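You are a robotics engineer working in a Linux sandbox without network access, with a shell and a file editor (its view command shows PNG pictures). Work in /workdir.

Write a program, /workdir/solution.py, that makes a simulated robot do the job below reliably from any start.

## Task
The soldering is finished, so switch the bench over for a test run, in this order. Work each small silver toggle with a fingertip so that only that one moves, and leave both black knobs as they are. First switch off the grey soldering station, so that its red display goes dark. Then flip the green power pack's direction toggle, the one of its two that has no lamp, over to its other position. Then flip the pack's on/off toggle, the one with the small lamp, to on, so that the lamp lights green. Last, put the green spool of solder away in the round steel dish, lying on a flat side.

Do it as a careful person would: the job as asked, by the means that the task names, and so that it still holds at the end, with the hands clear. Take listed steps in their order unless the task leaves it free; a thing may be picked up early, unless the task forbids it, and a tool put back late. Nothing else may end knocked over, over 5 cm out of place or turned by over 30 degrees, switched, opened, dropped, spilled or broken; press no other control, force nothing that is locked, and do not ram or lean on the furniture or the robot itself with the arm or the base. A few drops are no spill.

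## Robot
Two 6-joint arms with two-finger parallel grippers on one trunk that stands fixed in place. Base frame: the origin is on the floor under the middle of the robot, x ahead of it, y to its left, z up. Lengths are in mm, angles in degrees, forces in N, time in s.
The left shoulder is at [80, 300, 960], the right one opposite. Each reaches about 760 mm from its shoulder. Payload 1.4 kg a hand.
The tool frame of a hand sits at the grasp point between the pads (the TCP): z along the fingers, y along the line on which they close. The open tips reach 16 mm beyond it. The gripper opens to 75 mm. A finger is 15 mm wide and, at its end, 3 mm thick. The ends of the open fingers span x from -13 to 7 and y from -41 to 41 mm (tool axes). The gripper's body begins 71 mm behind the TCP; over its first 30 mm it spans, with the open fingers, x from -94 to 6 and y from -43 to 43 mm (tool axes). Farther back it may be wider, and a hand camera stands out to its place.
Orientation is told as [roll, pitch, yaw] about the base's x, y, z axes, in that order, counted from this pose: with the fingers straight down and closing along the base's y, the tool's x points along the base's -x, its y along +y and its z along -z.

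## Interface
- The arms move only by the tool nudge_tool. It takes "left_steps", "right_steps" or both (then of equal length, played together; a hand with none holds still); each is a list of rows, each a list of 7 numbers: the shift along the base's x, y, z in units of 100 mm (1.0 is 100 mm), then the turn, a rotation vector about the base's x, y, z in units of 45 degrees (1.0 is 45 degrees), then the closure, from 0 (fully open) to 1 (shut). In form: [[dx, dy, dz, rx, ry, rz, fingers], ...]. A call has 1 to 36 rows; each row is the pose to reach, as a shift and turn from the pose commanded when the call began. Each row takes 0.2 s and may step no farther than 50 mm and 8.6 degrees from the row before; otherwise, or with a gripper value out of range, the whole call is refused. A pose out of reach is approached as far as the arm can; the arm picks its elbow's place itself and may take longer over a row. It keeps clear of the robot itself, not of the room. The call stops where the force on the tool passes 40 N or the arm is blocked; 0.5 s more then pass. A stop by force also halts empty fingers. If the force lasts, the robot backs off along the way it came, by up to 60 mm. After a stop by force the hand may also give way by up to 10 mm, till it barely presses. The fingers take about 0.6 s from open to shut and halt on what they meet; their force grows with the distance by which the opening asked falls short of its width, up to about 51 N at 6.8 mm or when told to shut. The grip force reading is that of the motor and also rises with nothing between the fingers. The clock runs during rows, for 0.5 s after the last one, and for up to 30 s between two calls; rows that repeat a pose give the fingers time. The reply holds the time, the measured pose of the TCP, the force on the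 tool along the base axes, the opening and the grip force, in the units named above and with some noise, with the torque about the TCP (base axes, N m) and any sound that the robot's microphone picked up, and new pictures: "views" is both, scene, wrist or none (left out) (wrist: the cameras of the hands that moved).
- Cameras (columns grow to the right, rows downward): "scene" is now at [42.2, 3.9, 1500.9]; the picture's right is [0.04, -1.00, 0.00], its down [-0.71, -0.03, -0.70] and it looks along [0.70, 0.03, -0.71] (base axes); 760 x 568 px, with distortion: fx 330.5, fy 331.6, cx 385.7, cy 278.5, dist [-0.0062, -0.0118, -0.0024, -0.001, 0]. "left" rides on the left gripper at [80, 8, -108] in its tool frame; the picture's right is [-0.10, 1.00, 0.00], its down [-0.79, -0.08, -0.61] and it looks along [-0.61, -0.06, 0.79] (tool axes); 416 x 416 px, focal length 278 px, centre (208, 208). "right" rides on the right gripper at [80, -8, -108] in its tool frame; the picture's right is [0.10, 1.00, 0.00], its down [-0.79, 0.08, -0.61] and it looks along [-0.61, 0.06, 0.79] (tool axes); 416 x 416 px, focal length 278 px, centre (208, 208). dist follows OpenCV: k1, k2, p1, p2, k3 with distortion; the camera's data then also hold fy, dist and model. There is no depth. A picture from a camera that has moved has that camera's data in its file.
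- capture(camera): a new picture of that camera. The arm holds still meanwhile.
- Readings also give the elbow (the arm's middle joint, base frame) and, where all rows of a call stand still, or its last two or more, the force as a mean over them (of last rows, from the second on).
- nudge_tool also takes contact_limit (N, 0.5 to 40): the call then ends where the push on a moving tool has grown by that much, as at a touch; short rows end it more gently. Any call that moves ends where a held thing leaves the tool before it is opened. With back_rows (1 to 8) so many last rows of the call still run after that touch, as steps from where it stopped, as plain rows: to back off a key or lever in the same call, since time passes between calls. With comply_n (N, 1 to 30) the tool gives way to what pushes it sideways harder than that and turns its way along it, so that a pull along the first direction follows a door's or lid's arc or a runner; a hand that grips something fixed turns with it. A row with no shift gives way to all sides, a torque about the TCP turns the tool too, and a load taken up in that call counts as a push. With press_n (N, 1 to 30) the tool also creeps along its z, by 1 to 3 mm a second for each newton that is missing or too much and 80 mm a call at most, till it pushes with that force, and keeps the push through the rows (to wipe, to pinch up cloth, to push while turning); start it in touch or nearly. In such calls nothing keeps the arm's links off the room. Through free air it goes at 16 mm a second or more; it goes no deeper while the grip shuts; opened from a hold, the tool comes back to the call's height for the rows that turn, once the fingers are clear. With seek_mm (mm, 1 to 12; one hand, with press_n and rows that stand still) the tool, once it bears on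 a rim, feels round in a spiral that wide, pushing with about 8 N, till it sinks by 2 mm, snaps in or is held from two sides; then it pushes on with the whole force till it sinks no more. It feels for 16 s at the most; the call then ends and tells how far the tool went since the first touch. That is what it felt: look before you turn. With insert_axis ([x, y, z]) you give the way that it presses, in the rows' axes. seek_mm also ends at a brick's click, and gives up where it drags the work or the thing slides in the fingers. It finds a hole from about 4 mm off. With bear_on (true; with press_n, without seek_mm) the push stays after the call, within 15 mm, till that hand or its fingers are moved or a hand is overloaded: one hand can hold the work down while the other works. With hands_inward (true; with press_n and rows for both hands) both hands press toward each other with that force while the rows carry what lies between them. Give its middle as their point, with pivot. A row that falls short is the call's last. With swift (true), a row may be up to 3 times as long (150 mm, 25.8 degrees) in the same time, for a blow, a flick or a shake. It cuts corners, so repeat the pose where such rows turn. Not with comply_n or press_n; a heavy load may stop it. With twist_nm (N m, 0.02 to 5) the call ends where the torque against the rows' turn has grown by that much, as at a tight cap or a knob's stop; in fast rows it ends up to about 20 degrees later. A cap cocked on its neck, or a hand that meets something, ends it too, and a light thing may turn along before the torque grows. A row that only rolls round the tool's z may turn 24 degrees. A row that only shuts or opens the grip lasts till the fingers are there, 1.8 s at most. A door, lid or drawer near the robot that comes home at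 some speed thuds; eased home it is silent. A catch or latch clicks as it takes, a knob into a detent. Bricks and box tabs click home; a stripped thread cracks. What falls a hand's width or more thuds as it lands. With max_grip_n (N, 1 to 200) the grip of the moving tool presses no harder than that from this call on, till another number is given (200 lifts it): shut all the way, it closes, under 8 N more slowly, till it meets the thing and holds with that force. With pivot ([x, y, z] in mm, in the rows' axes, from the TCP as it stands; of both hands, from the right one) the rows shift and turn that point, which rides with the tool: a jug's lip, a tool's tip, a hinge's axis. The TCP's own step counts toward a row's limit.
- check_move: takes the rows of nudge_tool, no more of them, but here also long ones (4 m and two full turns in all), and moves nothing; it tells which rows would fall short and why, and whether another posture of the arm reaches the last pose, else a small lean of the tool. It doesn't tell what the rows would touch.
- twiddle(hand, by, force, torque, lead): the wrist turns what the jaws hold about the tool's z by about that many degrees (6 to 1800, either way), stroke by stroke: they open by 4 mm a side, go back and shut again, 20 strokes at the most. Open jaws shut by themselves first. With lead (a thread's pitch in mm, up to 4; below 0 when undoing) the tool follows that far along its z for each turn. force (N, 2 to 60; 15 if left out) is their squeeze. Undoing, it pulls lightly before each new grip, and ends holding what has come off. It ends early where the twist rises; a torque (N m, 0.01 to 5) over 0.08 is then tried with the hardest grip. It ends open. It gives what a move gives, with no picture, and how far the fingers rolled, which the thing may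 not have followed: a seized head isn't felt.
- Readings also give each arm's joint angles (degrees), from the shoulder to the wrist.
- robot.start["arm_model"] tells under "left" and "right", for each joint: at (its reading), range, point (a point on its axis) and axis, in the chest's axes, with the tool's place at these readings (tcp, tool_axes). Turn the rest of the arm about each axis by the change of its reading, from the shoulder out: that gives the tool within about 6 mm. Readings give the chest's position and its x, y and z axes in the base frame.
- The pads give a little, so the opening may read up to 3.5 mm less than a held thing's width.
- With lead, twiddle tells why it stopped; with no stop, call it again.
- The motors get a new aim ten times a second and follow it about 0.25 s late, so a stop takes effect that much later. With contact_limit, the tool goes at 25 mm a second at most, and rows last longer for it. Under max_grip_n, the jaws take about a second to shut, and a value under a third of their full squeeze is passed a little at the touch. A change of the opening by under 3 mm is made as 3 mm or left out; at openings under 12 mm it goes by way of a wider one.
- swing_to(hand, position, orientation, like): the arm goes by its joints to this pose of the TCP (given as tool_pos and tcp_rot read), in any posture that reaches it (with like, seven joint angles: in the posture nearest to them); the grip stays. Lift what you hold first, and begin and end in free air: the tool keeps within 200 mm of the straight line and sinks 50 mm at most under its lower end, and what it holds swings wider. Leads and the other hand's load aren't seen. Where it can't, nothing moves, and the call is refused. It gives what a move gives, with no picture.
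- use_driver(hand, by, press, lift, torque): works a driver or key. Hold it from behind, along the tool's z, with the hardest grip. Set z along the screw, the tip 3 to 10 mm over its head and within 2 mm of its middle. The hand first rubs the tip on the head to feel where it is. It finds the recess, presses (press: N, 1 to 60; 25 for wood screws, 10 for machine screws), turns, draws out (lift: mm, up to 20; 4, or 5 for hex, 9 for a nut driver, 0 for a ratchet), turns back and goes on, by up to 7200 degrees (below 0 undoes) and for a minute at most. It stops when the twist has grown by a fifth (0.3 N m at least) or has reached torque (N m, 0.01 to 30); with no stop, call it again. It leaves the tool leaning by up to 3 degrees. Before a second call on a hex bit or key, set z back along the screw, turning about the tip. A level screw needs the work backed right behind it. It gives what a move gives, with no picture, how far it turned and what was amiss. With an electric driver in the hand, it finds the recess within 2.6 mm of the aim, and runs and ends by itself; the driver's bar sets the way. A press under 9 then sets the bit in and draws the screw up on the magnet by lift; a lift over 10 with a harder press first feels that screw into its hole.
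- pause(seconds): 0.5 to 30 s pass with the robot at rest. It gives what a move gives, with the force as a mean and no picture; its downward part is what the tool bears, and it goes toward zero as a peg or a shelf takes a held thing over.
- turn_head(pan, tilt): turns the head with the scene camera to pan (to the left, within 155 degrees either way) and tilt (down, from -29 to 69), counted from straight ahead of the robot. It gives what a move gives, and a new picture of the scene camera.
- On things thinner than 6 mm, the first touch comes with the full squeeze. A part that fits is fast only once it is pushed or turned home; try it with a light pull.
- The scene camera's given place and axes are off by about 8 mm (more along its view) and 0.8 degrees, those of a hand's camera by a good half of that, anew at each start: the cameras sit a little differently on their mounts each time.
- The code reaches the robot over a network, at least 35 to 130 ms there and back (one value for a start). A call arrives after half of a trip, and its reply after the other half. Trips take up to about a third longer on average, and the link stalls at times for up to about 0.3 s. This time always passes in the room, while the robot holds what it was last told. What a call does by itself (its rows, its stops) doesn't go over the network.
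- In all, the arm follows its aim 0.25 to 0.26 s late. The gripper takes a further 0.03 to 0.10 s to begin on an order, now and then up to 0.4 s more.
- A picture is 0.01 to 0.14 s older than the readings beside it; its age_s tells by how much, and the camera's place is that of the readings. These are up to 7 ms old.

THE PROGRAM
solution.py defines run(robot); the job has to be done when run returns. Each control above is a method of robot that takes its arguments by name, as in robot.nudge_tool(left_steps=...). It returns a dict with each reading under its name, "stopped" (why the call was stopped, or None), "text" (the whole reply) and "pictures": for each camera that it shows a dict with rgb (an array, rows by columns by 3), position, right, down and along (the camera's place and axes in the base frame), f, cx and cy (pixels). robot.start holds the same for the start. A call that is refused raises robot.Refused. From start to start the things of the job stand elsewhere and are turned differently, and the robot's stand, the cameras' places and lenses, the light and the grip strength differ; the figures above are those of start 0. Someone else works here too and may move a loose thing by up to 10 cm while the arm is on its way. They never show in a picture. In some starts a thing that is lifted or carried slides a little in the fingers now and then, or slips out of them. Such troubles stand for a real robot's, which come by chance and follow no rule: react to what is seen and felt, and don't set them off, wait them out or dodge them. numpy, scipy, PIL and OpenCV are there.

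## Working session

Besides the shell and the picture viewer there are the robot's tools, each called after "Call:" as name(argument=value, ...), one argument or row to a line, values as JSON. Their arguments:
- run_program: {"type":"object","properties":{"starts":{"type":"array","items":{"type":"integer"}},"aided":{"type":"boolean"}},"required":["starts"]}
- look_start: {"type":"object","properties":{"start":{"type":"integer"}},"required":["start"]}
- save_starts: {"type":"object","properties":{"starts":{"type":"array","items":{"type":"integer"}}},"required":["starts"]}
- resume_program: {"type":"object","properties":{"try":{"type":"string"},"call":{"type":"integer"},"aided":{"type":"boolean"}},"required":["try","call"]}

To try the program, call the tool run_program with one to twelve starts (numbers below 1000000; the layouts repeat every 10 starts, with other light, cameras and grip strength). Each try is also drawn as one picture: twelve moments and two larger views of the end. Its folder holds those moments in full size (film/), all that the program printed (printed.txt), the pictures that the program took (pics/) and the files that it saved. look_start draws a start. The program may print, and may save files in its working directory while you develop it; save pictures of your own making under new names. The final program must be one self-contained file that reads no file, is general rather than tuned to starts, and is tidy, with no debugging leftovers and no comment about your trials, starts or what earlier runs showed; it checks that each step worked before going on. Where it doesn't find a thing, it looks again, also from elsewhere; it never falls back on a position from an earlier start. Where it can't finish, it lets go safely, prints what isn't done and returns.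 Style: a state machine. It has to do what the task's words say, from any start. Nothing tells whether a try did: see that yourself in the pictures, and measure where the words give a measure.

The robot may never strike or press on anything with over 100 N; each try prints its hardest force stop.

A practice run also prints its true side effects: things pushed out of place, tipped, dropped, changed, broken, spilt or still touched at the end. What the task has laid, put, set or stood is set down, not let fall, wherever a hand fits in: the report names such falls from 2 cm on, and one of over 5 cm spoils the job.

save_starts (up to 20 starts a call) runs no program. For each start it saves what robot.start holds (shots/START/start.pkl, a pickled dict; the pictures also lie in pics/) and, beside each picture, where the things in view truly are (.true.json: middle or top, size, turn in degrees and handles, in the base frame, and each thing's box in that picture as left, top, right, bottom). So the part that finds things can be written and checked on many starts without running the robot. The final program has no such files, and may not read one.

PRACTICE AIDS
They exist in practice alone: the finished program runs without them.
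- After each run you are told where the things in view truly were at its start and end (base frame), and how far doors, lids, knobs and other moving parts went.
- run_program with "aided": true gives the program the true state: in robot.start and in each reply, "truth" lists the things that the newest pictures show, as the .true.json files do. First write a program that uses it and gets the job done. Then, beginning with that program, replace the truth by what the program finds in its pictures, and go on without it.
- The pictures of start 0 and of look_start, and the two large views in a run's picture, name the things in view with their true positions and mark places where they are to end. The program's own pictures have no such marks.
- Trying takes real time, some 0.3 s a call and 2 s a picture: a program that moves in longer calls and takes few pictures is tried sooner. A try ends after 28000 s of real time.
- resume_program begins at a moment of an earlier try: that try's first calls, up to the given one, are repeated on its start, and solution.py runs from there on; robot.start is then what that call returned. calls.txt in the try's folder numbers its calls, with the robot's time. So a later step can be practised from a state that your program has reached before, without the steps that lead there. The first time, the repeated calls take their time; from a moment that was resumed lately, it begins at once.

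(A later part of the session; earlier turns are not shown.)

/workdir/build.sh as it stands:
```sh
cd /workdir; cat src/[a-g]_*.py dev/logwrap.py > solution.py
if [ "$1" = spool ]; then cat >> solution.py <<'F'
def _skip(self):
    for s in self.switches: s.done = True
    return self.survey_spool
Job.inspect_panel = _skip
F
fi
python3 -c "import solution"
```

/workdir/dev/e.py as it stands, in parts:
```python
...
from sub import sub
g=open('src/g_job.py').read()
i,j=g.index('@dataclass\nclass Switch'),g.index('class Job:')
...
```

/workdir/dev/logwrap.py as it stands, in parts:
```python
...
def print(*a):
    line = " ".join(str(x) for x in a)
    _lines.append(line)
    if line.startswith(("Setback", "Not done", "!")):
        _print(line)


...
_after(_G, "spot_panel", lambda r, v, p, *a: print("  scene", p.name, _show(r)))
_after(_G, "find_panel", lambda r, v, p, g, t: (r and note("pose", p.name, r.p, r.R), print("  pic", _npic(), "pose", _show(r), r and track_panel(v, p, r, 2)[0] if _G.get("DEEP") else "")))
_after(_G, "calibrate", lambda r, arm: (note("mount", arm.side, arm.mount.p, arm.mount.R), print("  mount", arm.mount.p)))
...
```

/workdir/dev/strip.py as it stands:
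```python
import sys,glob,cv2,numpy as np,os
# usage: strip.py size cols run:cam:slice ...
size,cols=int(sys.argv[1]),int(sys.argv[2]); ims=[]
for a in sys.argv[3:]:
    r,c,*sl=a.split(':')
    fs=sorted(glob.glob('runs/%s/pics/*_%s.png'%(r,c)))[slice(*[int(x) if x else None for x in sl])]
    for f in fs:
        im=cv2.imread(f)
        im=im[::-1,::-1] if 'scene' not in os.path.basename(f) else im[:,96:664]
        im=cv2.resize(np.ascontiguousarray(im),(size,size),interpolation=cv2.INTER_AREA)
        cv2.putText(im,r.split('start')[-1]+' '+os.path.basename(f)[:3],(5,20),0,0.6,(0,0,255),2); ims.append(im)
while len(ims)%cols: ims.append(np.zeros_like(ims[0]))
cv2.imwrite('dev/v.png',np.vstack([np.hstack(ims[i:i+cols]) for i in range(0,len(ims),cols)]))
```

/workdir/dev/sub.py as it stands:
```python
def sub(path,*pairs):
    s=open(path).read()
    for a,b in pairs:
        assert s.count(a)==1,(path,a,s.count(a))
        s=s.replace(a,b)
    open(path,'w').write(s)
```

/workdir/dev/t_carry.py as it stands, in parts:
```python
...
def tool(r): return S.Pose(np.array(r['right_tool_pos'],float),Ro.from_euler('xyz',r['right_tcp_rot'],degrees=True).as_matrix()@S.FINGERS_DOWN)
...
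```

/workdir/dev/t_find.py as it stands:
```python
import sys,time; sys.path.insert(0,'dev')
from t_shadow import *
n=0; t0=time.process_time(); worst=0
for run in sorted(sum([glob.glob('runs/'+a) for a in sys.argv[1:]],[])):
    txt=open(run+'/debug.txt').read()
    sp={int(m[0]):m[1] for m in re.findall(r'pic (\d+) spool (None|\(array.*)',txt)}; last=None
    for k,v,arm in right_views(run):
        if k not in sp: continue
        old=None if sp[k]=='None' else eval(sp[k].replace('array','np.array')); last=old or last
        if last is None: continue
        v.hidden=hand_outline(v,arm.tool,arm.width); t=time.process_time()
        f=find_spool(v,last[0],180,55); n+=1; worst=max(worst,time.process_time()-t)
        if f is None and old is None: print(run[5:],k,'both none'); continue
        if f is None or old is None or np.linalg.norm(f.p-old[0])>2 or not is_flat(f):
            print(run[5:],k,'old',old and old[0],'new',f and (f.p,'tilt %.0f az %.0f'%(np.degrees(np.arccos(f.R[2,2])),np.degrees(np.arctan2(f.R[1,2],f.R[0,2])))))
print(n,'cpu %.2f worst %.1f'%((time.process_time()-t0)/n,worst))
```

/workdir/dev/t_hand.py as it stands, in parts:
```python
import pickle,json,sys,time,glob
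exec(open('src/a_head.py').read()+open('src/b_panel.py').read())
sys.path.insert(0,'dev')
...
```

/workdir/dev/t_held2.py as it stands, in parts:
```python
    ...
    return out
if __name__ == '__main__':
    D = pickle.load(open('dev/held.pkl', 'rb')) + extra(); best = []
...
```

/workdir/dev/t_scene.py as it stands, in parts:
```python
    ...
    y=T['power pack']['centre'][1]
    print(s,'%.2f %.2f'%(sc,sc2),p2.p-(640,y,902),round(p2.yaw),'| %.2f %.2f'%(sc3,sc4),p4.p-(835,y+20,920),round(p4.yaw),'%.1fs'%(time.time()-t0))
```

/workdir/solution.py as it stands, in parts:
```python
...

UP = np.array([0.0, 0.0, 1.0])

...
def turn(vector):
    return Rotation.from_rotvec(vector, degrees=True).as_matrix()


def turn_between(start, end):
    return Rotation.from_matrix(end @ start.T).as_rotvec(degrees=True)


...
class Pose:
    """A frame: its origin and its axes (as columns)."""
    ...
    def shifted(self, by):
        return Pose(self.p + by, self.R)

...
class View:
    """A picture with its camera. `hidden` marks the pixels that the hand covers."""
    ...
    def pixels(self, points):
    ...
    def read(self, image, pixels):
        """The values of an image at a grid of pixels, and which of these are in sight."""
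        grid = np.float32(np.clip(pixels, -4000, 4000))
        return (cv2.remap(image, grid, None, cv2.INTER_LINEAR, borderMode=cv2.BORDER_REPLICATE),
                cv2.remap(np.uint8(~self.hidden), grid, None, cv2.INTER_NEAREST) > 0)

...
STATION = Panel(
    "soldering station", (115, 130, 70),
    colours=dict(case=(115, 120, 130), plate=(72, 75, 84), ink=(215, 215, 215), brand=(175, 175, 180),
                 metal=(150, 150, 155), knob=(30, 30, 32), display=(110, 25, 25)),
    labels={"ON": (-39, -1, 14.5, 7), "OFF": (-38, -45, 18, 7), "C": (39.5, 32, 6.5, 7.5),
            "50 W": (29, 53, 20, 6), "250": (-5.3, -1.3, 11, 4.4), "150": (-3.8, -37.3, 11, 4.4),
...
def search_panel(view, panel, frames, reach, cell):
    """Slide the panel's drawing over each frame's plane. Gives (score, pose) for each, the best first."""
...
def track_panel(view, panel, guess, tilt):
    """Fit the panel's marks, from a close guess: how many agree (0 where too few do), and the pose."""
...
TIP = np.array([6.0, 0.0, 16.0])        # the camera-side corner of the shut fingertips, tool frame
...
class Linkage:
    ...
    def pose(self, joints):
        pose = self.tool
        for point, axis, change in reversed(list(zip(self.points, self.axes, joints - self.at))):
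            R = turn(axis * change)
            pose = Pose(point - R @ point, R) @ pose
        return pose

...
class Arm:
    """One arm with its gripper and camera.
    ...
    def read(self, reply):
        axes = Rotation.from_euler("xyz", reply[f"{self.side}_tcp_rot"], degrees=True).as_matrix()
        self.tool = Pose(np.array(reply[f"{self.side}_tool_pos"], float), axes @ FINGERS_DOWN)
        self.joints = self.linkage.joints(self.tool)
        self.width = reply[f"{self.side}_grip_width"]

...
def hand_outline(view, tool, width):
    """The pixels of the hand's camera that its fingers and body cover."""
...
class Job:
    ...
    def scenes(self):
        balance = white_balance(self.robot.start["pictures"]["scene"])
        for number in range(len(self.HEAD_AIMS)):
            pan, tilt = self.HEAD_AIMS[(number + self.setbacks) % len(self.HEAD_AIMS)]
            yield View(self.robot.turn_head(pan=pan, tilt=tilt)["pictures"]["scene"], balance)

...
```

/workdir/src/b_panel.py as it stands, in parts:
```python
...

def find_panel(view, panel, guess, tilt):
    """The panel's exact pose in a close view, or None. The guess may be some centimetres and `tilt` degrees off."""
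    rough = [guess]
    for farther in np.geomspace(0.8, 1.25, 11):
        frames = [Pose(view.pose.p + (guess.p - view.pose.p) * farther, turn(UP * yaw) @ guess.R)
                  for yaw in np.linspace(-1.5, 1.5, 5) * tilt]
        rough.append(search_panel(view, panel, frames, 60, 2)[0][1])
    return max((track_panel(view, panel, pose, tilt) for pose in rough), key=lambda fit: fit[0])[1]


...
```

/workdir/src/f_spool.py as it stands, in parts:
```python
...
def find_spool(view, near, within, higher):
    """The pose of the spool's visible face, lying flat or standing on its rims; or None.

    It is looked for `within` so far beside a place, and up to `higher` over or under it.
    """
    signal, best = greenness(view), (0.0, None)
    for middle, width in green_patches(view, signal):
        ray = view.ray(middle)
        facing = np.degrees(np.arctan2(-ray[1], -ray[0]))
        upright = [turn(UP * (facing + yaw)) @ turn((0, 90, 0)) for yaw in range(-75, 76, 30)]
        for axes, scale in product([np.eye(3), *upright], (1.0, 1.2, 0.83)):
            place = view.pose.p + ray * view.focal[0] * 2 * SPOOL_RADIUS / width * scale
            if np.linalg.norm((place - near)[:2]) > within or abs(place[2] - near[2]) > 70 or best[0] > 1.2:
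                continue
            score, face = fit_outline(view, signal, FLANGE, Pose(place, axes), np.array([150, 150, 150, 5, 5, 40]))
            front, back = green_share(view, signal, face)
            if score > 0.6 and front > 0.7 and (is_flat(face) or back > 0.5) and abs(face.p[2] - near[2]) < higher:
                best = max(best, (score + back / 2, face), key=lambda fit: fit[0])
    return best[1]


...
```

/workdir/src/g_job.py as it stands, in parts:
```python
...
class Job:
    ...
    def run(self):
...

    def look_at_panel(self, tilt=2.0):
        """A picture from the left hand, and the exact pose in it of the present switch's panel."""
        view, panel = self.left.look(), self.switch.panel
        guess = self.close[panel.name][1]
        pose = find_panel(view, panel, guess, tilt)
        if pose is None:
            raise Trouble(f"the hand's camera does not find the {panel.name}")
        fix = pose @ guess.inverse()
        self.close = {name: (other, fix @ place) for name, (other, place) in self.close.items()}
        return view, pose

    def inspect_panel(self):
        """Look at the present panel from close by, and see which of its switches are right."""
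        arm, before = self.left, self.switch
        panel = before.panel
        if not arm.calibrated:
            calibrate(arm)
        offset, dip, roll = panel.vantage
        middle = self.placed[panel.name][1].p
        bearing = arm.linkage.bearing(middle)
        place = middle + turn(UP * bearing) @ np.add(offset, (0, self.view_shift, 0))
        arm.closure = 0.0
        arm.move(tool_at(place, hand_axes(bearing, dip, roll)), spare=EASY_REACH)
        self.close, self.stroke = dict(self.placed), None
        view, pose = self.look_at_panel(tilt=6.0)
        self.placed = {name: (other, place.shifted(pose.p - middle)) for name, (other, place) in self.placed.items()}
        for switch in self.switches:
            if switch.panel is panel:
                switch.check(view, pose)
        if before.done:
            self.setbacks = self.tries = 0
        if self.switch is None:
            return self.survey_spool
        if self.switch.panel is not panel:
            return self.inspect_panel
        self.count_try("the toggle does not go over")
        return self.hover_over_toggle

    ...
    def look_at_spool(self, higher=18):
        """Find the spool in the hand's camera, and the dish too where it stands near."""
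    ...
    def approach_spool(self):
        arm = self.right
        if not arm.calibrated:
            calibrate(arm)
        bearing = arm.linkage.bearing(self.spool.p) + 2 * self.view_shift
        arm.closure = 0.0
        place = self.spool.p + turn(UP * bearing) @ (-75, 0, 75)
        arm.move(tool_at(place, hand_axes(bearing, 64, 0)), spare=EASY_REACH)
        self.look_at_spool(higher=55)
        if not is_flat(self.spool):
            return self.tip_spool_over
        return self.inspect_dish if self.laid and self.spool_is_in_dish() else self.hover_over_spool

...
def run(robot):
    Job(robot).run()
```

View /workdir/dev/v.png

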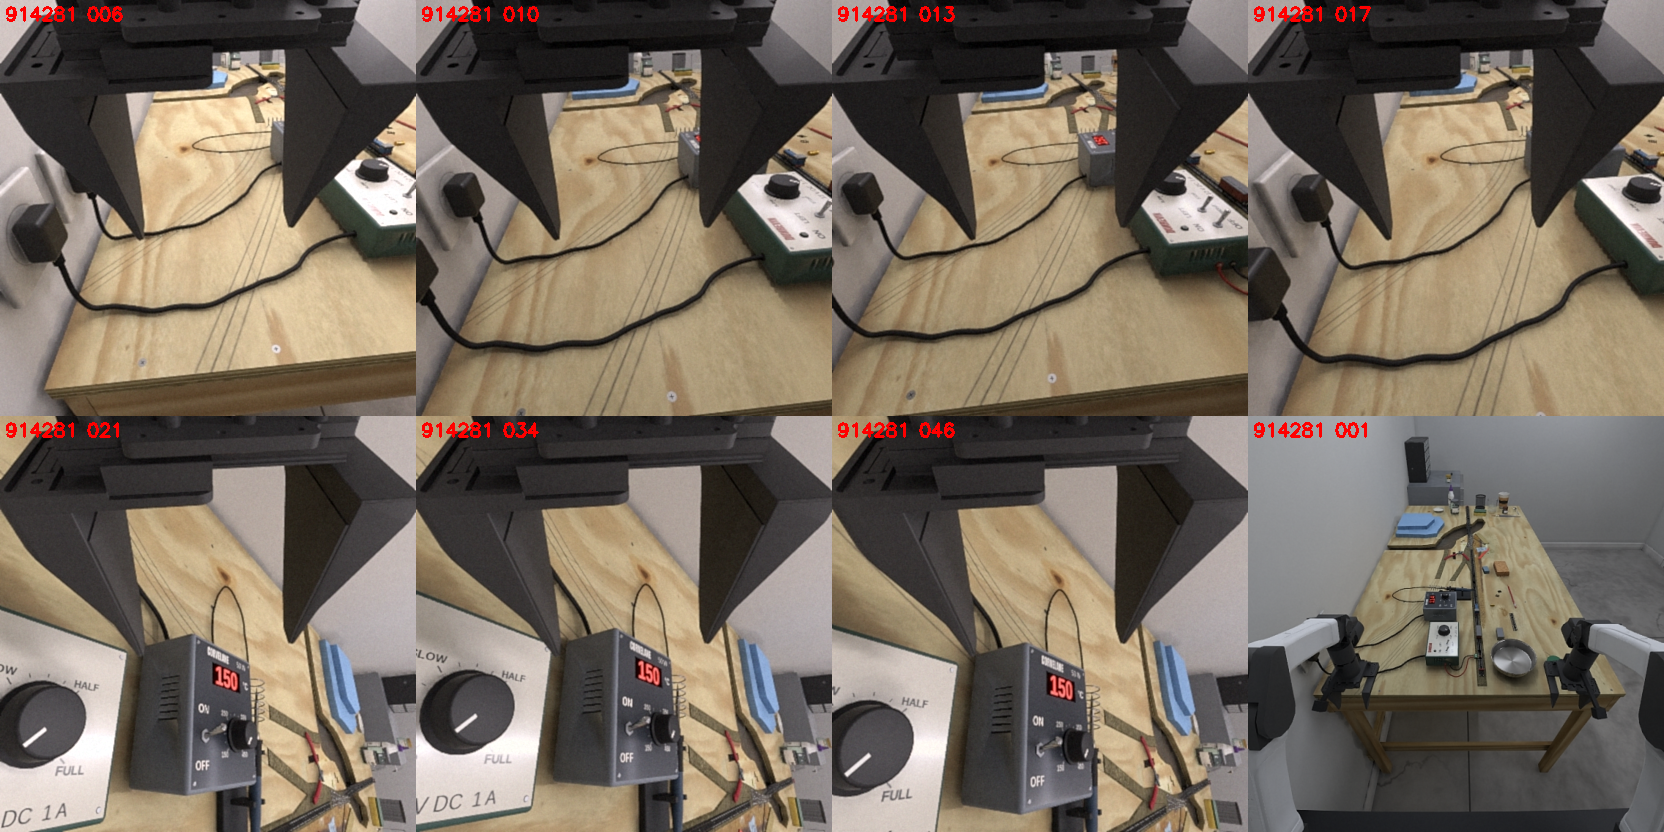

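```bash
cd /workdir && sh build.sh && echo "Job.MOST_SETBACKS = 3" >> solution.py && cat dev/t_first.py dev/views.py | head -70
```

```text
import sys; sys.path.insert(0,'dev')
from t_track import *
rng=np.random.default_rng(1); n=0
for run,k,v,P,guess,old,tool in dataset(sys.argv[1:]):
    if old is None or old.into(v.pose.p)[2]<115 or np.linalg.norm(old.p-v.pose.p)<215: continue
    p=find_panel(v,P,level(old.p+rng.normal(0,1,3)*(15,12,18),old.yaw+rng.normal(0,2)),6.0); n+=1
    e=np.linalg.norm(p.p-old.p) if p else -1
    if e<0 or e>2: print(run,k,P.name,e)
print(n)
import pickle,sys,glob
sys.path.insert(0,'dev'); sys.path.insert(0,'.')
from solution import *
from builtins import print
def panel_views(*pats):
    """(run, time, view, panel, pose, arm width, clicks so far) for each look at a panel"""
    for run in sorted(sum([glob.glob('runs/'+a) for a in pats],[])):
        try: log=pickle.load(open(run+'/log.pkl','rb'))
        except Exception: continue
        class R: start=log[0][2]
        try: arm=Arm(R,'left')
        except Exception: continue
        pic=None;t=0;clicks=0
        for n,kw,r in log[1:]:
            if n=='note':
                a=r['note']
                if a[0]=='mount' and a[1]=='left': arm.mount=Pose(a[2],a[3])
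                if a[0]=='pose' and len(a)==4 and isinstance(a[1],str) and not isinstance(a[2],str):
                    P=PACK if a[1]==PACK.name else STATION
                    v=View(pic,arm.balance,arm.tool@arm.mount); v.hidden=hand_outline(v,arm.tool,arm.width)
                    yield run[5:],t,v,P,Pose(a[2],a[3]),arm,clicks
                continue
            t=r.get('time_s',t)
            if 'click' in r.get('text',''): clicks+=1
            if n!='capture' and 'left_tool_pos' in r: arm.read(r)
            if 'left' in r.get('pictures',{}): pic=r['pictures']['left']
```

Call:
run_program(
  starts=[914281],
)

```text
start 914281: the program ran to its end; ended at 114 s after 44 calls; force stops 0; side effects: none; picture: runs/048_start914281/film.png
truly, at the start (base frame, mm): spool of solder middle [563.0, -305.0, 866.0], turned 66.0 degrees; parts dish top [570.0, -175.0, 864.0], turned 0.0 degrees; power pack cord middle [538.0, 298.0, 863.0]; power pack plug middle [520.0, 448.0, 960.0], turned 0.0 degrees; steel parts dish middle [570.0, -175.0, 871.0], turned 0.0 degrees; soldering station cord middle [690.0, 303.0, 862.0]; red feeder wire middle [546.0, 3.0, 854.0]; steel gluing weight middle [700.0, -150.0, 860.0], turned 0.0 degrees; black feeder wire middle [568.0, -4.0, 854.0]; power pack middle [640.0, 60.0, 876.0], turned 0.0 degrees; throttle knob middle [670.0, 58.0, 911.0], turned to 0.0 degrees (shut 0.0, open 270.0); brown box van middle [700.0, -69.0, 869.0], turned 0.0 degrees; medium track section middle [780.0, -215.0, 851.0], turned 0.0 degrees
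truly, at the end (base frame, mm): soldering station switch middle [797.0, 61.0, 932.0], turned to 40.0 degrees (shut 0.0, open 40.0); spool of solder middle [563.0, -305.0, 866.0], turned 66.0 degrees; parts dish top [570.0, -175.0, 864.0], turned 0.0 degrees; power pack cord middle [538.0, 298.0, 863.0]; steel parts dish middle [570.0, -175.0, 871.0], turned 0.0 degrees; soldering station cord middle [690.0, 303.0, 862.0]; power pack middle [640.0, 60.0, 876.0], turned 0.0 degrees; red feeder wire middle [546.0, 3.0, 854.0]; steel gluing weight middle [700.0, -150.0, 860.0], turned 0.0 degrees; black feeder wire middle [568.0, -4.0, 854.0]; throttle knob middle [670.0, 58.0, 911.0], turned to 0.0 degrees (shut 0.0, open 270.0); brown box van middle [700.0, -69.0, 869.0], turned 0.0 degrees; medium track section middle [780.0, -215.0, 851.0], turned 0.0 degrees
truly, parts that move: throttle knob turns from 0 (shut) to 270 (open) degrees: 0 at the start, 0 to 0 on the way, 0 at the end; direction switch turns from 0 (shut) to 40 (open) degrees: -0 at the start, -0 to -0 on the way, -0 at the end; power pack switch turns from 0 (shut) to 40 (open) degrees: -0 at the start, -0 to -0 on the way, -0 at the end; temperature knob turns from 0 (shut) to 270 (open) degrees: 0 at the start, 0 to 0 on the way, 0 at the end; soldering station switch turns from 0 (shut) to 40 (open) degrees: 40 at the start, 40 to 40 on the way, 40 at the end
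Setback in inspect_panel: the hand's camera does not find the soldering station
Setback in inspect_panel: the hand's camera does not find the soldering station
Setback in inspect_panel: the hand's camera does not find the soldering station
Setback in inspect_panel: the hand's camera does not find the soldering station
Not done: switch off the soldering station
Not done: flip the direction toggle
Not done: switch on the power pack
Not done: put the spool in the dish
```

```bash
cd /workdir && cp dev/final_046.py solution.py && cat runs/048_start914281/debug.txt | cut -c1-160 | head -30; cat > dev/t_lost.py <<'EOF'
import sys,re; sys.path.insert(0,'dev')
from views import *
np.set_printoptions(precision=1, suppress=True, linewidth=200)
def first_views(run):
    """(view, guess, arm) for each first look at the station, guess from the scene camera"""
    log=pickle.load(open(run+'/log.pkl','rb')); txt=open(run+'/debug.txt').read()
    G=[eval(m.replace('array','np.array')) for m in re.findall(r'scene soldering station (\(array.*)',txt)]
    class R: start=log[0][2]
    arm=Arm(R,'left'); cal=False; gi=-1; fresh=False
    for n,kw,r in log[1:]:
        if n=='note':
            a=r['note']
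            if a[0]=='mount' and a[1]=='left': arm.mount=Pose(a[2],a[3]); cal=True
            continue
        if n=='turn_head': gi+=1; fresh=True
        if n!='capture' and 'left_tool_pos' in r: arm.read(r)
        if cal and fresh and 'left' in r.get('pictures',{}) and gi<len(G):
            v=View(r['pictures']['left'],arm.balance,arm.tool@arm.mount); v.hidden=hand_outline(v,arm.tool,arm.width); fresh=False
            yield v,Pose(G[gi][0],turn(G[gi][1])),arm
if __name__=='__main__':
    P=STATION; ims=[]
    for v,g,arm in first_views('runs/048_start914281'):
        print('cam',v.pose.p,'tip',arm.tool.out(TIP),'guess',g.p)
        im=cv2.resize(np.uint8(np.clip(v.rgb,0,255))[:,:,::-1],None,fx=1.5,fy=1.5)
        for mk in P.marks: cv2.circle(im,np.int32(v.pixels(g.out((mk[0],mk[1],0)))*1.5),3,(0,0,255),-1)
        out=[]
        for f in np.geomspace(0.8,1.25,11):
            s,p=search_panel(v,P,[Pose(v.pose.p+(g.p-v.pose.p)*f,turn(UP*y)@g.R) for y in np.linspace(-9,9,5)],60,2)[0]; out.append((s,f,p))
        for s,f,p in sorted(out,key=lambda o:-o[0])[:3]: print('  %.2f %.2f'%(s,f),p.p,'%.0f'%p.yaw,track_panel(v,P,p,6.0)[0])
        p=max(out,key=lambda o:o[0])[2]
        for mk in P.marks: cv2.circle(im,np.int32(v.pixels(p.out((mk[0],mk[1],0)))*1.5),3,(0,255,0),-1)
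        ims.append(np.ascontiguousarray(im[::-1,::-1][220:]))
    cv2.imwrite('dev/v.png',np.hstack(ims[:3]))
EOF
python3 dev/t_lost.py
```

```text
STATE survey_panels 0.0
  scene power pack (array([613.8,  58.1, 911.7]), array([0., 0., 0.]))
  scene soldering station (array([803.5,  76. , 929.7]), array([0., 0., 0.]))
STATE inspect_panel 1.1
  mount [  80.5   11.9 -103. ]
  pic 5 pose None 
Setback in inspect_panel: the hand's camera does not find the soldering station
STATE recover 26.7
STATE withdraw 30.4
STATE survey_panels 44.9
  scene power pack (array([614.1,  61.1, 911.7]), array([0., 0., 0.]))
  scene soldering station (array([804.5,  79.1, 929.7]), array([0., 0., 0.]))
STATE inspect_panel 46.2
  pic 7 pose None 
Setback in inspect_panel: the hand's camera does not find the soldering station
STATE recover 54.1
STATE withdraw 57.7
STATE survey_panels 69.3
  scene power pack (array([613.9,  54.9, 911.7]), array([0., 0., 0.]))
  scene soldering station (array([804.3,  74.8, 929.7]), array([0., 0., 0.]))
STATE inspect_panel 70.9
  pic 9 pose None 
Setback in inspect_panel: the hand's camera does not find the soldering station
STATE recover 78.8
STATE withdraw 82.3
STATE survey_panels 93.8
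  scene power pack (array([612.2,  57. , 911.7]), array([0., 0., 0.]))
  scene soldering station (array([802.3,  75.9, 929.7]), array([0., 0., 0.]))
STATE inspect_panel 95.2
  pic 11 pose None 
cam [ 577.7   46.  1084. ] tip [ 697.5   88.7 1023.5] guess [803.5  76.  929.7]
  0.25 0.80 [816.3  74.  960.6] 0 0
  0.23 0.84 [828.3  77.5 954.9] -9 0
  0.22 0.87 [837.3  80.6 949. ] -9 0
cam [ 575.1   37.4 1080.4] tip [ 694.4   80.6 1019.3] guess [804.5  79.1 929.7]
  0.25 0.80 [815.1  74.3 959.8] -4 0
  0.24 0.84 [828.8  78.7 954.3] -9 0
  0.23 0.87 [837.8  82.3 948.6] -9 0
cam [ 581.1   57.1 1079.9] tip [ 701.1   99.4 1019.3] guess [804.3  74.8 929.7]
  0.25 0.80 [817.7  75.3 959.7] 0 0
  0.24 0.84 [829.6  78.3 954.3] -9 0
  0.23 0.87 [838.4  81.  948.5] -9 0
cam [ 575.6   46.5 1079.8] tip [ 695.2   88.5 1018.2] guess [802.3  75.9 929.7]
  0.25 0.80 [817.6  75.3 959.7] -4 0
  0.23 0.84 [827.3  79.5 954.2] -9 0
  0.22 0.87 [836.3  82.6 948.5] -9 0
```

View /workdir/dev/v.png

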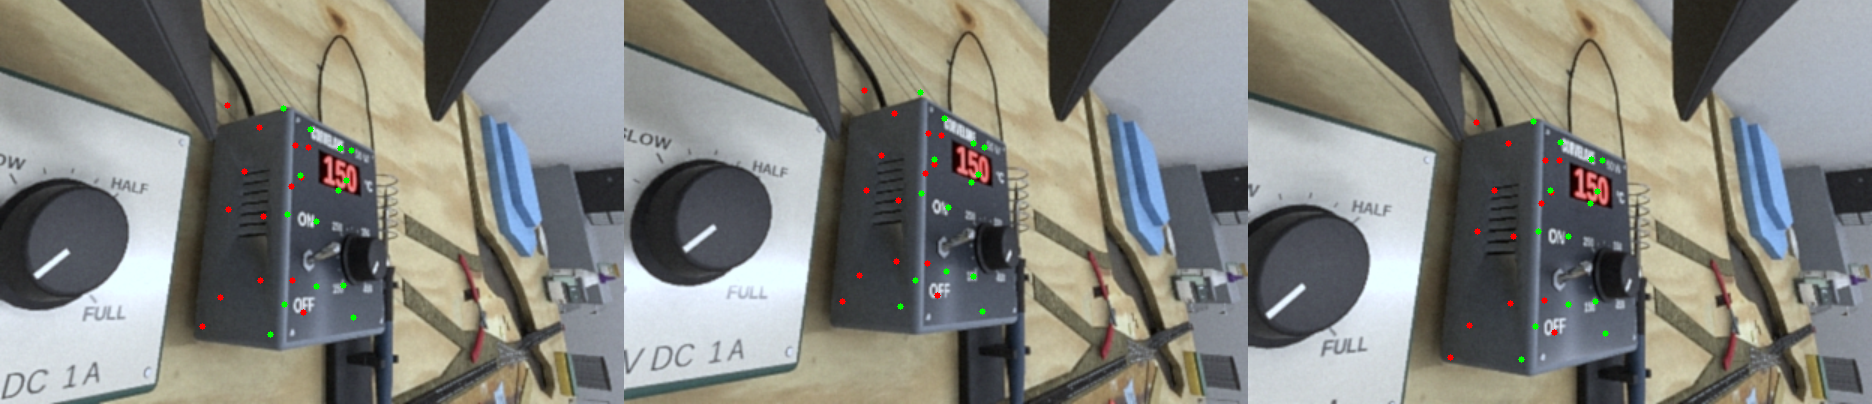

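```bash
cd /workdir && python3 - <<'EOF'
import sys
sys.path.insert(0,'dev')
from sub import sub
sub('src/b_panel.py',
 ('''def find_panel(view, panel, guess, tilt):
    """The panel's exact pose in a close view, or None. The guess may be some centimetres and `tilt` degrees off."""''',
  '''def find_panel(view, panel, guess, reach, tilt):
    """The panel's exact pose in a close view, or None. The guess may be `reach` aside and `tilt` degrees off."""'''),
 ('search_panel(view, panel, frames, 60, 2)','search_panel(view, panel, frames, reach, 2)'))
sub('src/g_job.py',
 ('def look_at_panel(self, tilt=2.0):','def look_at_panel(self, reach=60, tilt=2.0):'),
 ('find_panel(view, panel, guess, tilt)','find_panel(view, panel, guess, reach, tilt)'),
 ('self.look_at_panel(tilt=6.0)','self.look_at_panel(reach=160, tilt=6.0)'))
sub('dev/logwrap.py',('lambda r, v, p, g, t:','lambda r, v, p, g, *t:'))
EOF
cat src/[a-g]_*.py > solution.py
cat > dev/t_lost2.py <<'EOF'
import sys,time; sys.path.insert(0,'dev')
from t_lost import *
from multiprocessing import Pool
def one(run):
    out=[]; rng=np.random.default_rng(hash(run)%1000)
    for v,g,arm in first_views(run):
        t=time.process_time(); p=find_panel(v,STATION,g,160,6.0); t=time.process_time()-t
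        if p is None: out.append((run[5:],None)); continue
        f=(p.p[2]-v.pose.p[2])/(g.p[2]-v.pose.p[2]); shift=p.p-(v.pose.p+(g.p-v.pose.p)*f)
        bad=0
        for _ in range(3):
            h=g.shifted(rng.normal(0,1,3)*(15,10,12)); q=find_panel(v,STATION,h,160,6.0)
            bad+=q is None or np.linalg.norm(q.p-p.p)>3
        out.append((run[5:],'err %s factor %.2f shift %s tilt %s marks %d bad %d cpu %.1f'%(p.p-g.p,f,shift[:2],turn_between(g.R,p.R),track_panel(v,STATION,p,2)[0],bad,t)))
        if '048' not in run: break
    return out
runs=[r for a in sys.argv[1:] for r in sorted(glob.glob('runs/'+a)) if glob.glob(r+'/log.pkl')]
with Pool(2) as P:
    for o in sum(P.map(one,runs,1),[]): print(*o)
EOF
OMP_NUM_THREADS=1 python3 dev/t_lost2.py '048*' '031*' '03[79]*' '029*' '028*' 2>&1 | cut -c1-150 | tail -45
```

```text
048_start914281 err [31.8 -4.1 36.7] factor 0.76 shift [85.5  3.1] tilt [-0.7 -6.7 -0.9] marks 14 bad 1 cpu 3.3
048_start914281 err [30.1 -7.6 36.8] factor 0.76 shift [86.2  2.6] tilt [-1.1 -6.7 -1. ] marks 13 bad 0 cpu 3.4
048_start914281 err [30.5 -1.9 36.5] factor 0.76 shift [84.7  2.4] tilt [-0.3 -6.4 -0.8] marks 14 bad 0 cpu 3.4
048_start914281 err [32.2 -3.8 37.1] factor 0.75 shift [88.3  3.5] tilt [-0.8 -7.  -0.9] marks 13 bad 2 cpu 3.2
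031_start40 err [ 35.7  17.3 -20.1] factor 1.13 shift [ 7.4 12.5] tilt [-2.7  1.3  1.6] marks 14 bad 0 cpu 3.3
031_start41 err [46.4 -9.7 27.3] factor 0.82 shift [86.  -5.2] tilt [-0.7 -5.8 -0.6] marks 12 bad 0 cpu 3.5
031_start42 err [ 34.6  16.2 -34.6] factor 1.22 shift [-15.2  10.2] tilt [-2.5  3.4  3.8] marks 12 bad 0 cpu 3.6
031_start43 err [32.9 17.1  4.4] factor 0.97 shift [39.2 18.6] tilt [-0.1 -3.1  1.6] marks 14 bad 0 cpu 3.4
031_start44 err [31.   7.3 -9.7] factor 1.06 shift [17.1  4.7] tilt [-1.1 -1.3  2.5] marks 14 bad 0 cpu 3.3
031_start45 err [37.9  3.9 -7.1] factor 1.04 shift [27.6  2.2] tilt [ 1.2 -1.7 -2.8] marks 13 bad 0 cpu 3.3
031_start46 err [ 44.4 -11.7 -26.8] factor 1.17 shift [  6.2 -16.2] tilt [ 0.9 -2.6 -1.9] marks 14 bad 0 cpu 3.3
031_start47 err [ 22.   -4.9 -29.3] factor 1.19 shift [-20.2 -13. ] tilt [-1.3  0.6  2.1] marks 13 bad 0 cpu 3.3
031_start48 err [ 38.1 -23.9   1.9] factor 0.99 shift [ 40.8 -23.1] tilt [-1.7 -3.2 -0.9] marks 13 bad 0 cpu 3.2
031_start49 err [ 19.4  20.9 -29.4] factor 1.20 shift [-25.6  13.8] tilt [ 2.9  2.2 -0.5] marks 13 bad 0 cpu 3.2
031_start52 err [ 39.2   6.4 -24.7] factor 1.16 shift [3.3 1.8] tilt [-3.   3.4  3.6] marks 12 bad 0 cpu 3.3
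031_start56 err [33.6  4.2  2.2] factor 0.99 shift [36.9  4.6] tilt [-0.5 -3.1  0.4] marks 13 bad 0 cpu 3.3
039_start218287 err [ 34.9   8.5 -28.4] factor 1.18 shift [-6.5 -0.3] tilt [-1.3  0.5  0.3] marks 14 bad 0 cpu 3.3
039_start3302 err [ 36.4   7.  -43.8] factor 1.28 shift [-26.4  -0.1] tilt [-2.4  2.9  3.2] marks 13 bad 0 cpu 3.0
039_start52621 err [35.2  2.6 17.4] factor 0.88 shift [61.   5.5] tilt [-0.4 -5.8 -0.4] marks 13 bad 0 cpu 3.2
039_start988 err [17.8 14.7  9.6] factor 0.94 shift [31.9 18.3] tilt [-2.  -3.  -1.8] marks 14 bad 0 cpu 3.3
029_start27 err [ 38.8  12.1 -19.3] factor 1.12 shift [10.5  7.4] tilt [-1.3  0.2 -0.8] marks 13 bad 0 cpu 3.3
029_start28 err [26.5  6.4 -0.5] factor 1.00 shift [25.7  6.2] tilt [-1.9 -2.7 -1.5] marks 14 bad 0 cpu 3.3
029_start29 err [ 37.2  -3.2 -30.1] factor 1.19 shift [ -4.4 -10.4] tilt [ 3.1  1.6 -0.7] marks 13 bad 0 cpu 3.2
029_start30 err [ 35.8  16.4 -27.9] factor 1.17 shift [-3.8 10. ] tilt [-2.9  0.6  1.5] marks 14 bad 0 cpu 3.3
029_start31 err [20.8 -1.4 13.6] factor 0.91 shift [40.9  1. ] tilt [ 0.2 -5.4 -0.8] marks 13 bad 0 cpu 3.3
029_start33 err [39.5  2.5 -5.5] factor 1.03 shift [31.6  0.2] tilt [ 0.1 -2.9  1.7] marks 14 bad 0 cpu 3.3
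029_start34 err [26.  12.6 -0.7] factor 1.00 shift [25.  12.4] tilt [-0.2 -1.1  0.4] marks 14 bad 0 cpu 3.2
029_start35 err [ 29.2  -9.  -25.5] factor 1.16 shift [ -6.9 -16.9] tilt [ 0.6 -2.4 -1. ] marks 14 bad 0 cpu 3.3
029_start36 err [ 34.5 -19.2  -6. ] factor 1.04 shift [ 25.9 -20.6] tilt [ 0.4 -2.9 -1.7] marks 14 bad 0 cpu 3.1
029_start37 err [ 37.4   6.5 -40.9] factor 1.26 shift [-21.4  -3.1] tilt [-1.2  0.5 -0.7] marks 13 bad 1 cpu 3.0
029_start38 err [36.  -3.2 -0.9] factor 1.01 shift [34.8 -3.5] tilt [-1.8 -2.3 -1.1] marks 14 bad 0 cpu 3.6
029_start39 err [ 27.9  10.6 -69.7] factor 1.45 shift [-75.2  -8.7] tilt [ 3.3  1.8 -1. ] marks 12 bad 1 cpu 3.1
028_start26 err [21.7  6.5  3.3] factor 0.98 shift [26.5  7. ] tilt [ 0.2 -2.9 -3.8] marks 13 bad 0 cpu 3.5
028_start32 err [ 20.4  12.2 -21.9] factor 1.14 shift [-11.2   8.3] tilt [-2.   2.9  3.7] marks 13 bad 0 cpu 3.4
```

```bash
cd /workdir && python3 - <<'EOF'
import sys
sys.path.insert(0,'dev')
from sub import sub
sub('src/b_panel.py',
 ('''def find_panel(view, panel, guess, reach, tilt):
    """The panel's exact pose in a close view, or None. The guess may be `reach` aside and `tilt` degrees off."""
    rough = [guess]
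    for farther in np.geomspace(0.8, 1.25, 11):
''','''def find_panel(view, panel, guess, rough_guess):
    """The panel's exact pose in a close view, or None. A rough guess is one from another camera or place."""
    reach, depths, tilt = (160, 10, 6.0) if rough_guess else (60, 5, 2.0)
    starts = [guess]
    for farther in 1.046 ** np.arange(-depths, depths + 1):
'''),
 ('rough.append(search_panel','starts.append(search_panel'),('for pose in rough), key','for pose in starts), key'))
sub('src/g_job.py',
 ('def look_at_panel(self, reach=60, tilt=2.0):','def look_at_panel(self, rough_guess=False):'),
 ('find_panel(view, panel, guess, reach, tilt)','find_panel(view, panel, guess, rough_guess)'),
 ('self.look_at_panel(reach=160, tilt=6.0)','self.look_at_panel(rough_guess=True)'))
EOF
cat src/[a-g]_*.py > solution.py; sed -i 's/,160,6.0)/,True)/g; s/rng.normal(0,1,3)\*(15,10,12)/rng.normal(0,1,3)*(20,15,15)/' dev/t_lost2.py
OMP_NUM_THREADS=1 python3 dev/t_lost2.py '048*' '031*' '03[79]*' '029*' '028*' 2>&1 > dev/o3.txt; wc -l < dev/o3.txt; grep -v "bad 0" dev/o3.txt | cut -c1-150; tail -1 dev/o3.txt
python3 - <<'EOF'
import re,glob,numpy as np
np.set_printoptions(precision=0, suppress=True, linewidth=200)
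E=[];F=[]
for f in sorted(glob.glob('runs/0[234]*/debug.txt')):
    t=open(f).read()
    m=re.search(r'dish \(array\((\[.*?\])\).*\n  spots \[array\((\[.*?\])\)(?:.*\n){1,12}?  pic \d+ spool (None|\(array\((\[.*?\])\))',t)
    if m and m[4]:
        E.append(np.array(eval(m[4]))-eval(m[2])); F.append((f[5:-10],eval(m[1])[2]))
E=np.array(E); print(len(E),E.mean(0),E.std(0),E.min(0),E.max(0)); print(np.sort(E[:,2]))
print(np.sort([z for _,z in F]))
EOF
```

```text
34
028_start32 err [ 20.4  12.2 -21.9] factor 1.14 shift [-11.2   8.3] tilt [-2.   2.9  3.7] marks 13 bad 0 cpu 5.9
91 [  33. -111.  -16.] [ 37. 181.  13.] [  -4. -464.  -36.] [185.   6.  12.]
[-36. -35. -34. -34. -33. -33. -33. -33. -33. -32. -32. -32. -31. -31. -30. -30. -30. -30. -29. -29. -28. -28. -27. -27. -26. -25. -24. -23. -23. -22. -22. -22. -22. -22. -21. -21. -21. -21. -20.
 -20. -20. -19. -19. -19. -19. -19. -19. -19. -18. -18. -17. -17. -16. -15. -14. -14. -14. -11. -11. -11. -10. -10. -10. -10. -10.  -9.  -9.  -8.  -8.  -6.  -4.  -4.  -4.  -3.  -3.  -2.  -0.   0.
   1.   1.   2.   2.   4.   5.   5.   5.   7.   7.   7.   7.  12.]
[873. 873. 884. 890. 891. 891. 891. 891. 892. 893. 893. 893. 894. 894. 894. 894. 895. 895. 895. 895. 895. 895. 895. 896. 896. 896. 899. 900. 900. 900. 900. 900. 900. 901. 901. 903. 903. 903. 903.
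 903. 904. 904. 904. 904. 904. 905. 905. 905. 905. 905. 906. 906. 906. 906. 906. 907. 907. 907. 907. 908. 908. 909. 909. 909. 909. 910. 911. 911. 911. 911. 911. 911. 911. 912. 912. 912. 912. 912.
 912. 913. 913. 913. 914. 916. 916. 916. 917. 920. 921. 921. 923.]
```

```bash
cd /workdir && ls runs/047_start981958/pics | grep "right.png\|scene.png" | tr '\n' ' ' && python3 dev/strip.py 300 6 047_start981958:right:3:9
```

```text
000_right.png 000_scene.png 001_scene.png 098_scene.png 101_right.png 104_right.png 108_right.png 111_right.png 114_right.png 122_scene.png 125_right.png 128_right.png 132_right.png 136_right.png 139_right.png 144_right.png 147_right.png 152_right.png 163_right.png 
```

View /workdir/dev/v.png

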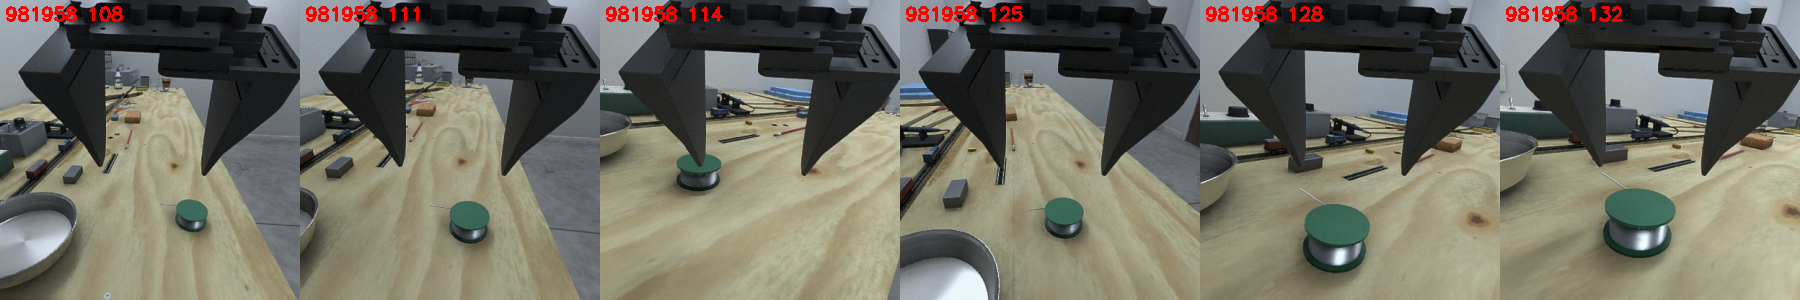

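```bash
cd /workdir && python3 - <<'EOF'
import sys
sys.path.insert(0,'dev')
from sub import sub
sub('src/g_job.py',
 ('np.add(offset, (0, self.view_shift, 0))','np.add(offset, (0, self.view_shift, 2 * abs(self.view_shift)))'),
 ('self.look_at_spool(higher=55)','self.look_at_spool(higher=70)'))
sub('src/f_spool.py',
 ('''            if np.linalg.norm((place - near)[:2]) > within or abs(place[2] - near[2]) > 70 or best[0] > 1.2:''',
  '''            if np.linalg.norm((place - near)[:2]) > within or abs(place[2] - near[2]) > higher + 50 or best[0] > 1.2:'''))
EOF
cat src/[a-g]_*.py > solution.py; awk 'length>120' solution.py | wc -l; sed -i 's/180,55/180,70/' dev/t_find.py; OMP_NUM_THREADS=1 python3 dev/t_find.py '04[0-4]*' > dev/o1.txt 2>&1; diff dev/o1.txt dev/o2.txt | cut -c1-170 | head -20; sh build.sh
```

```text
0
```

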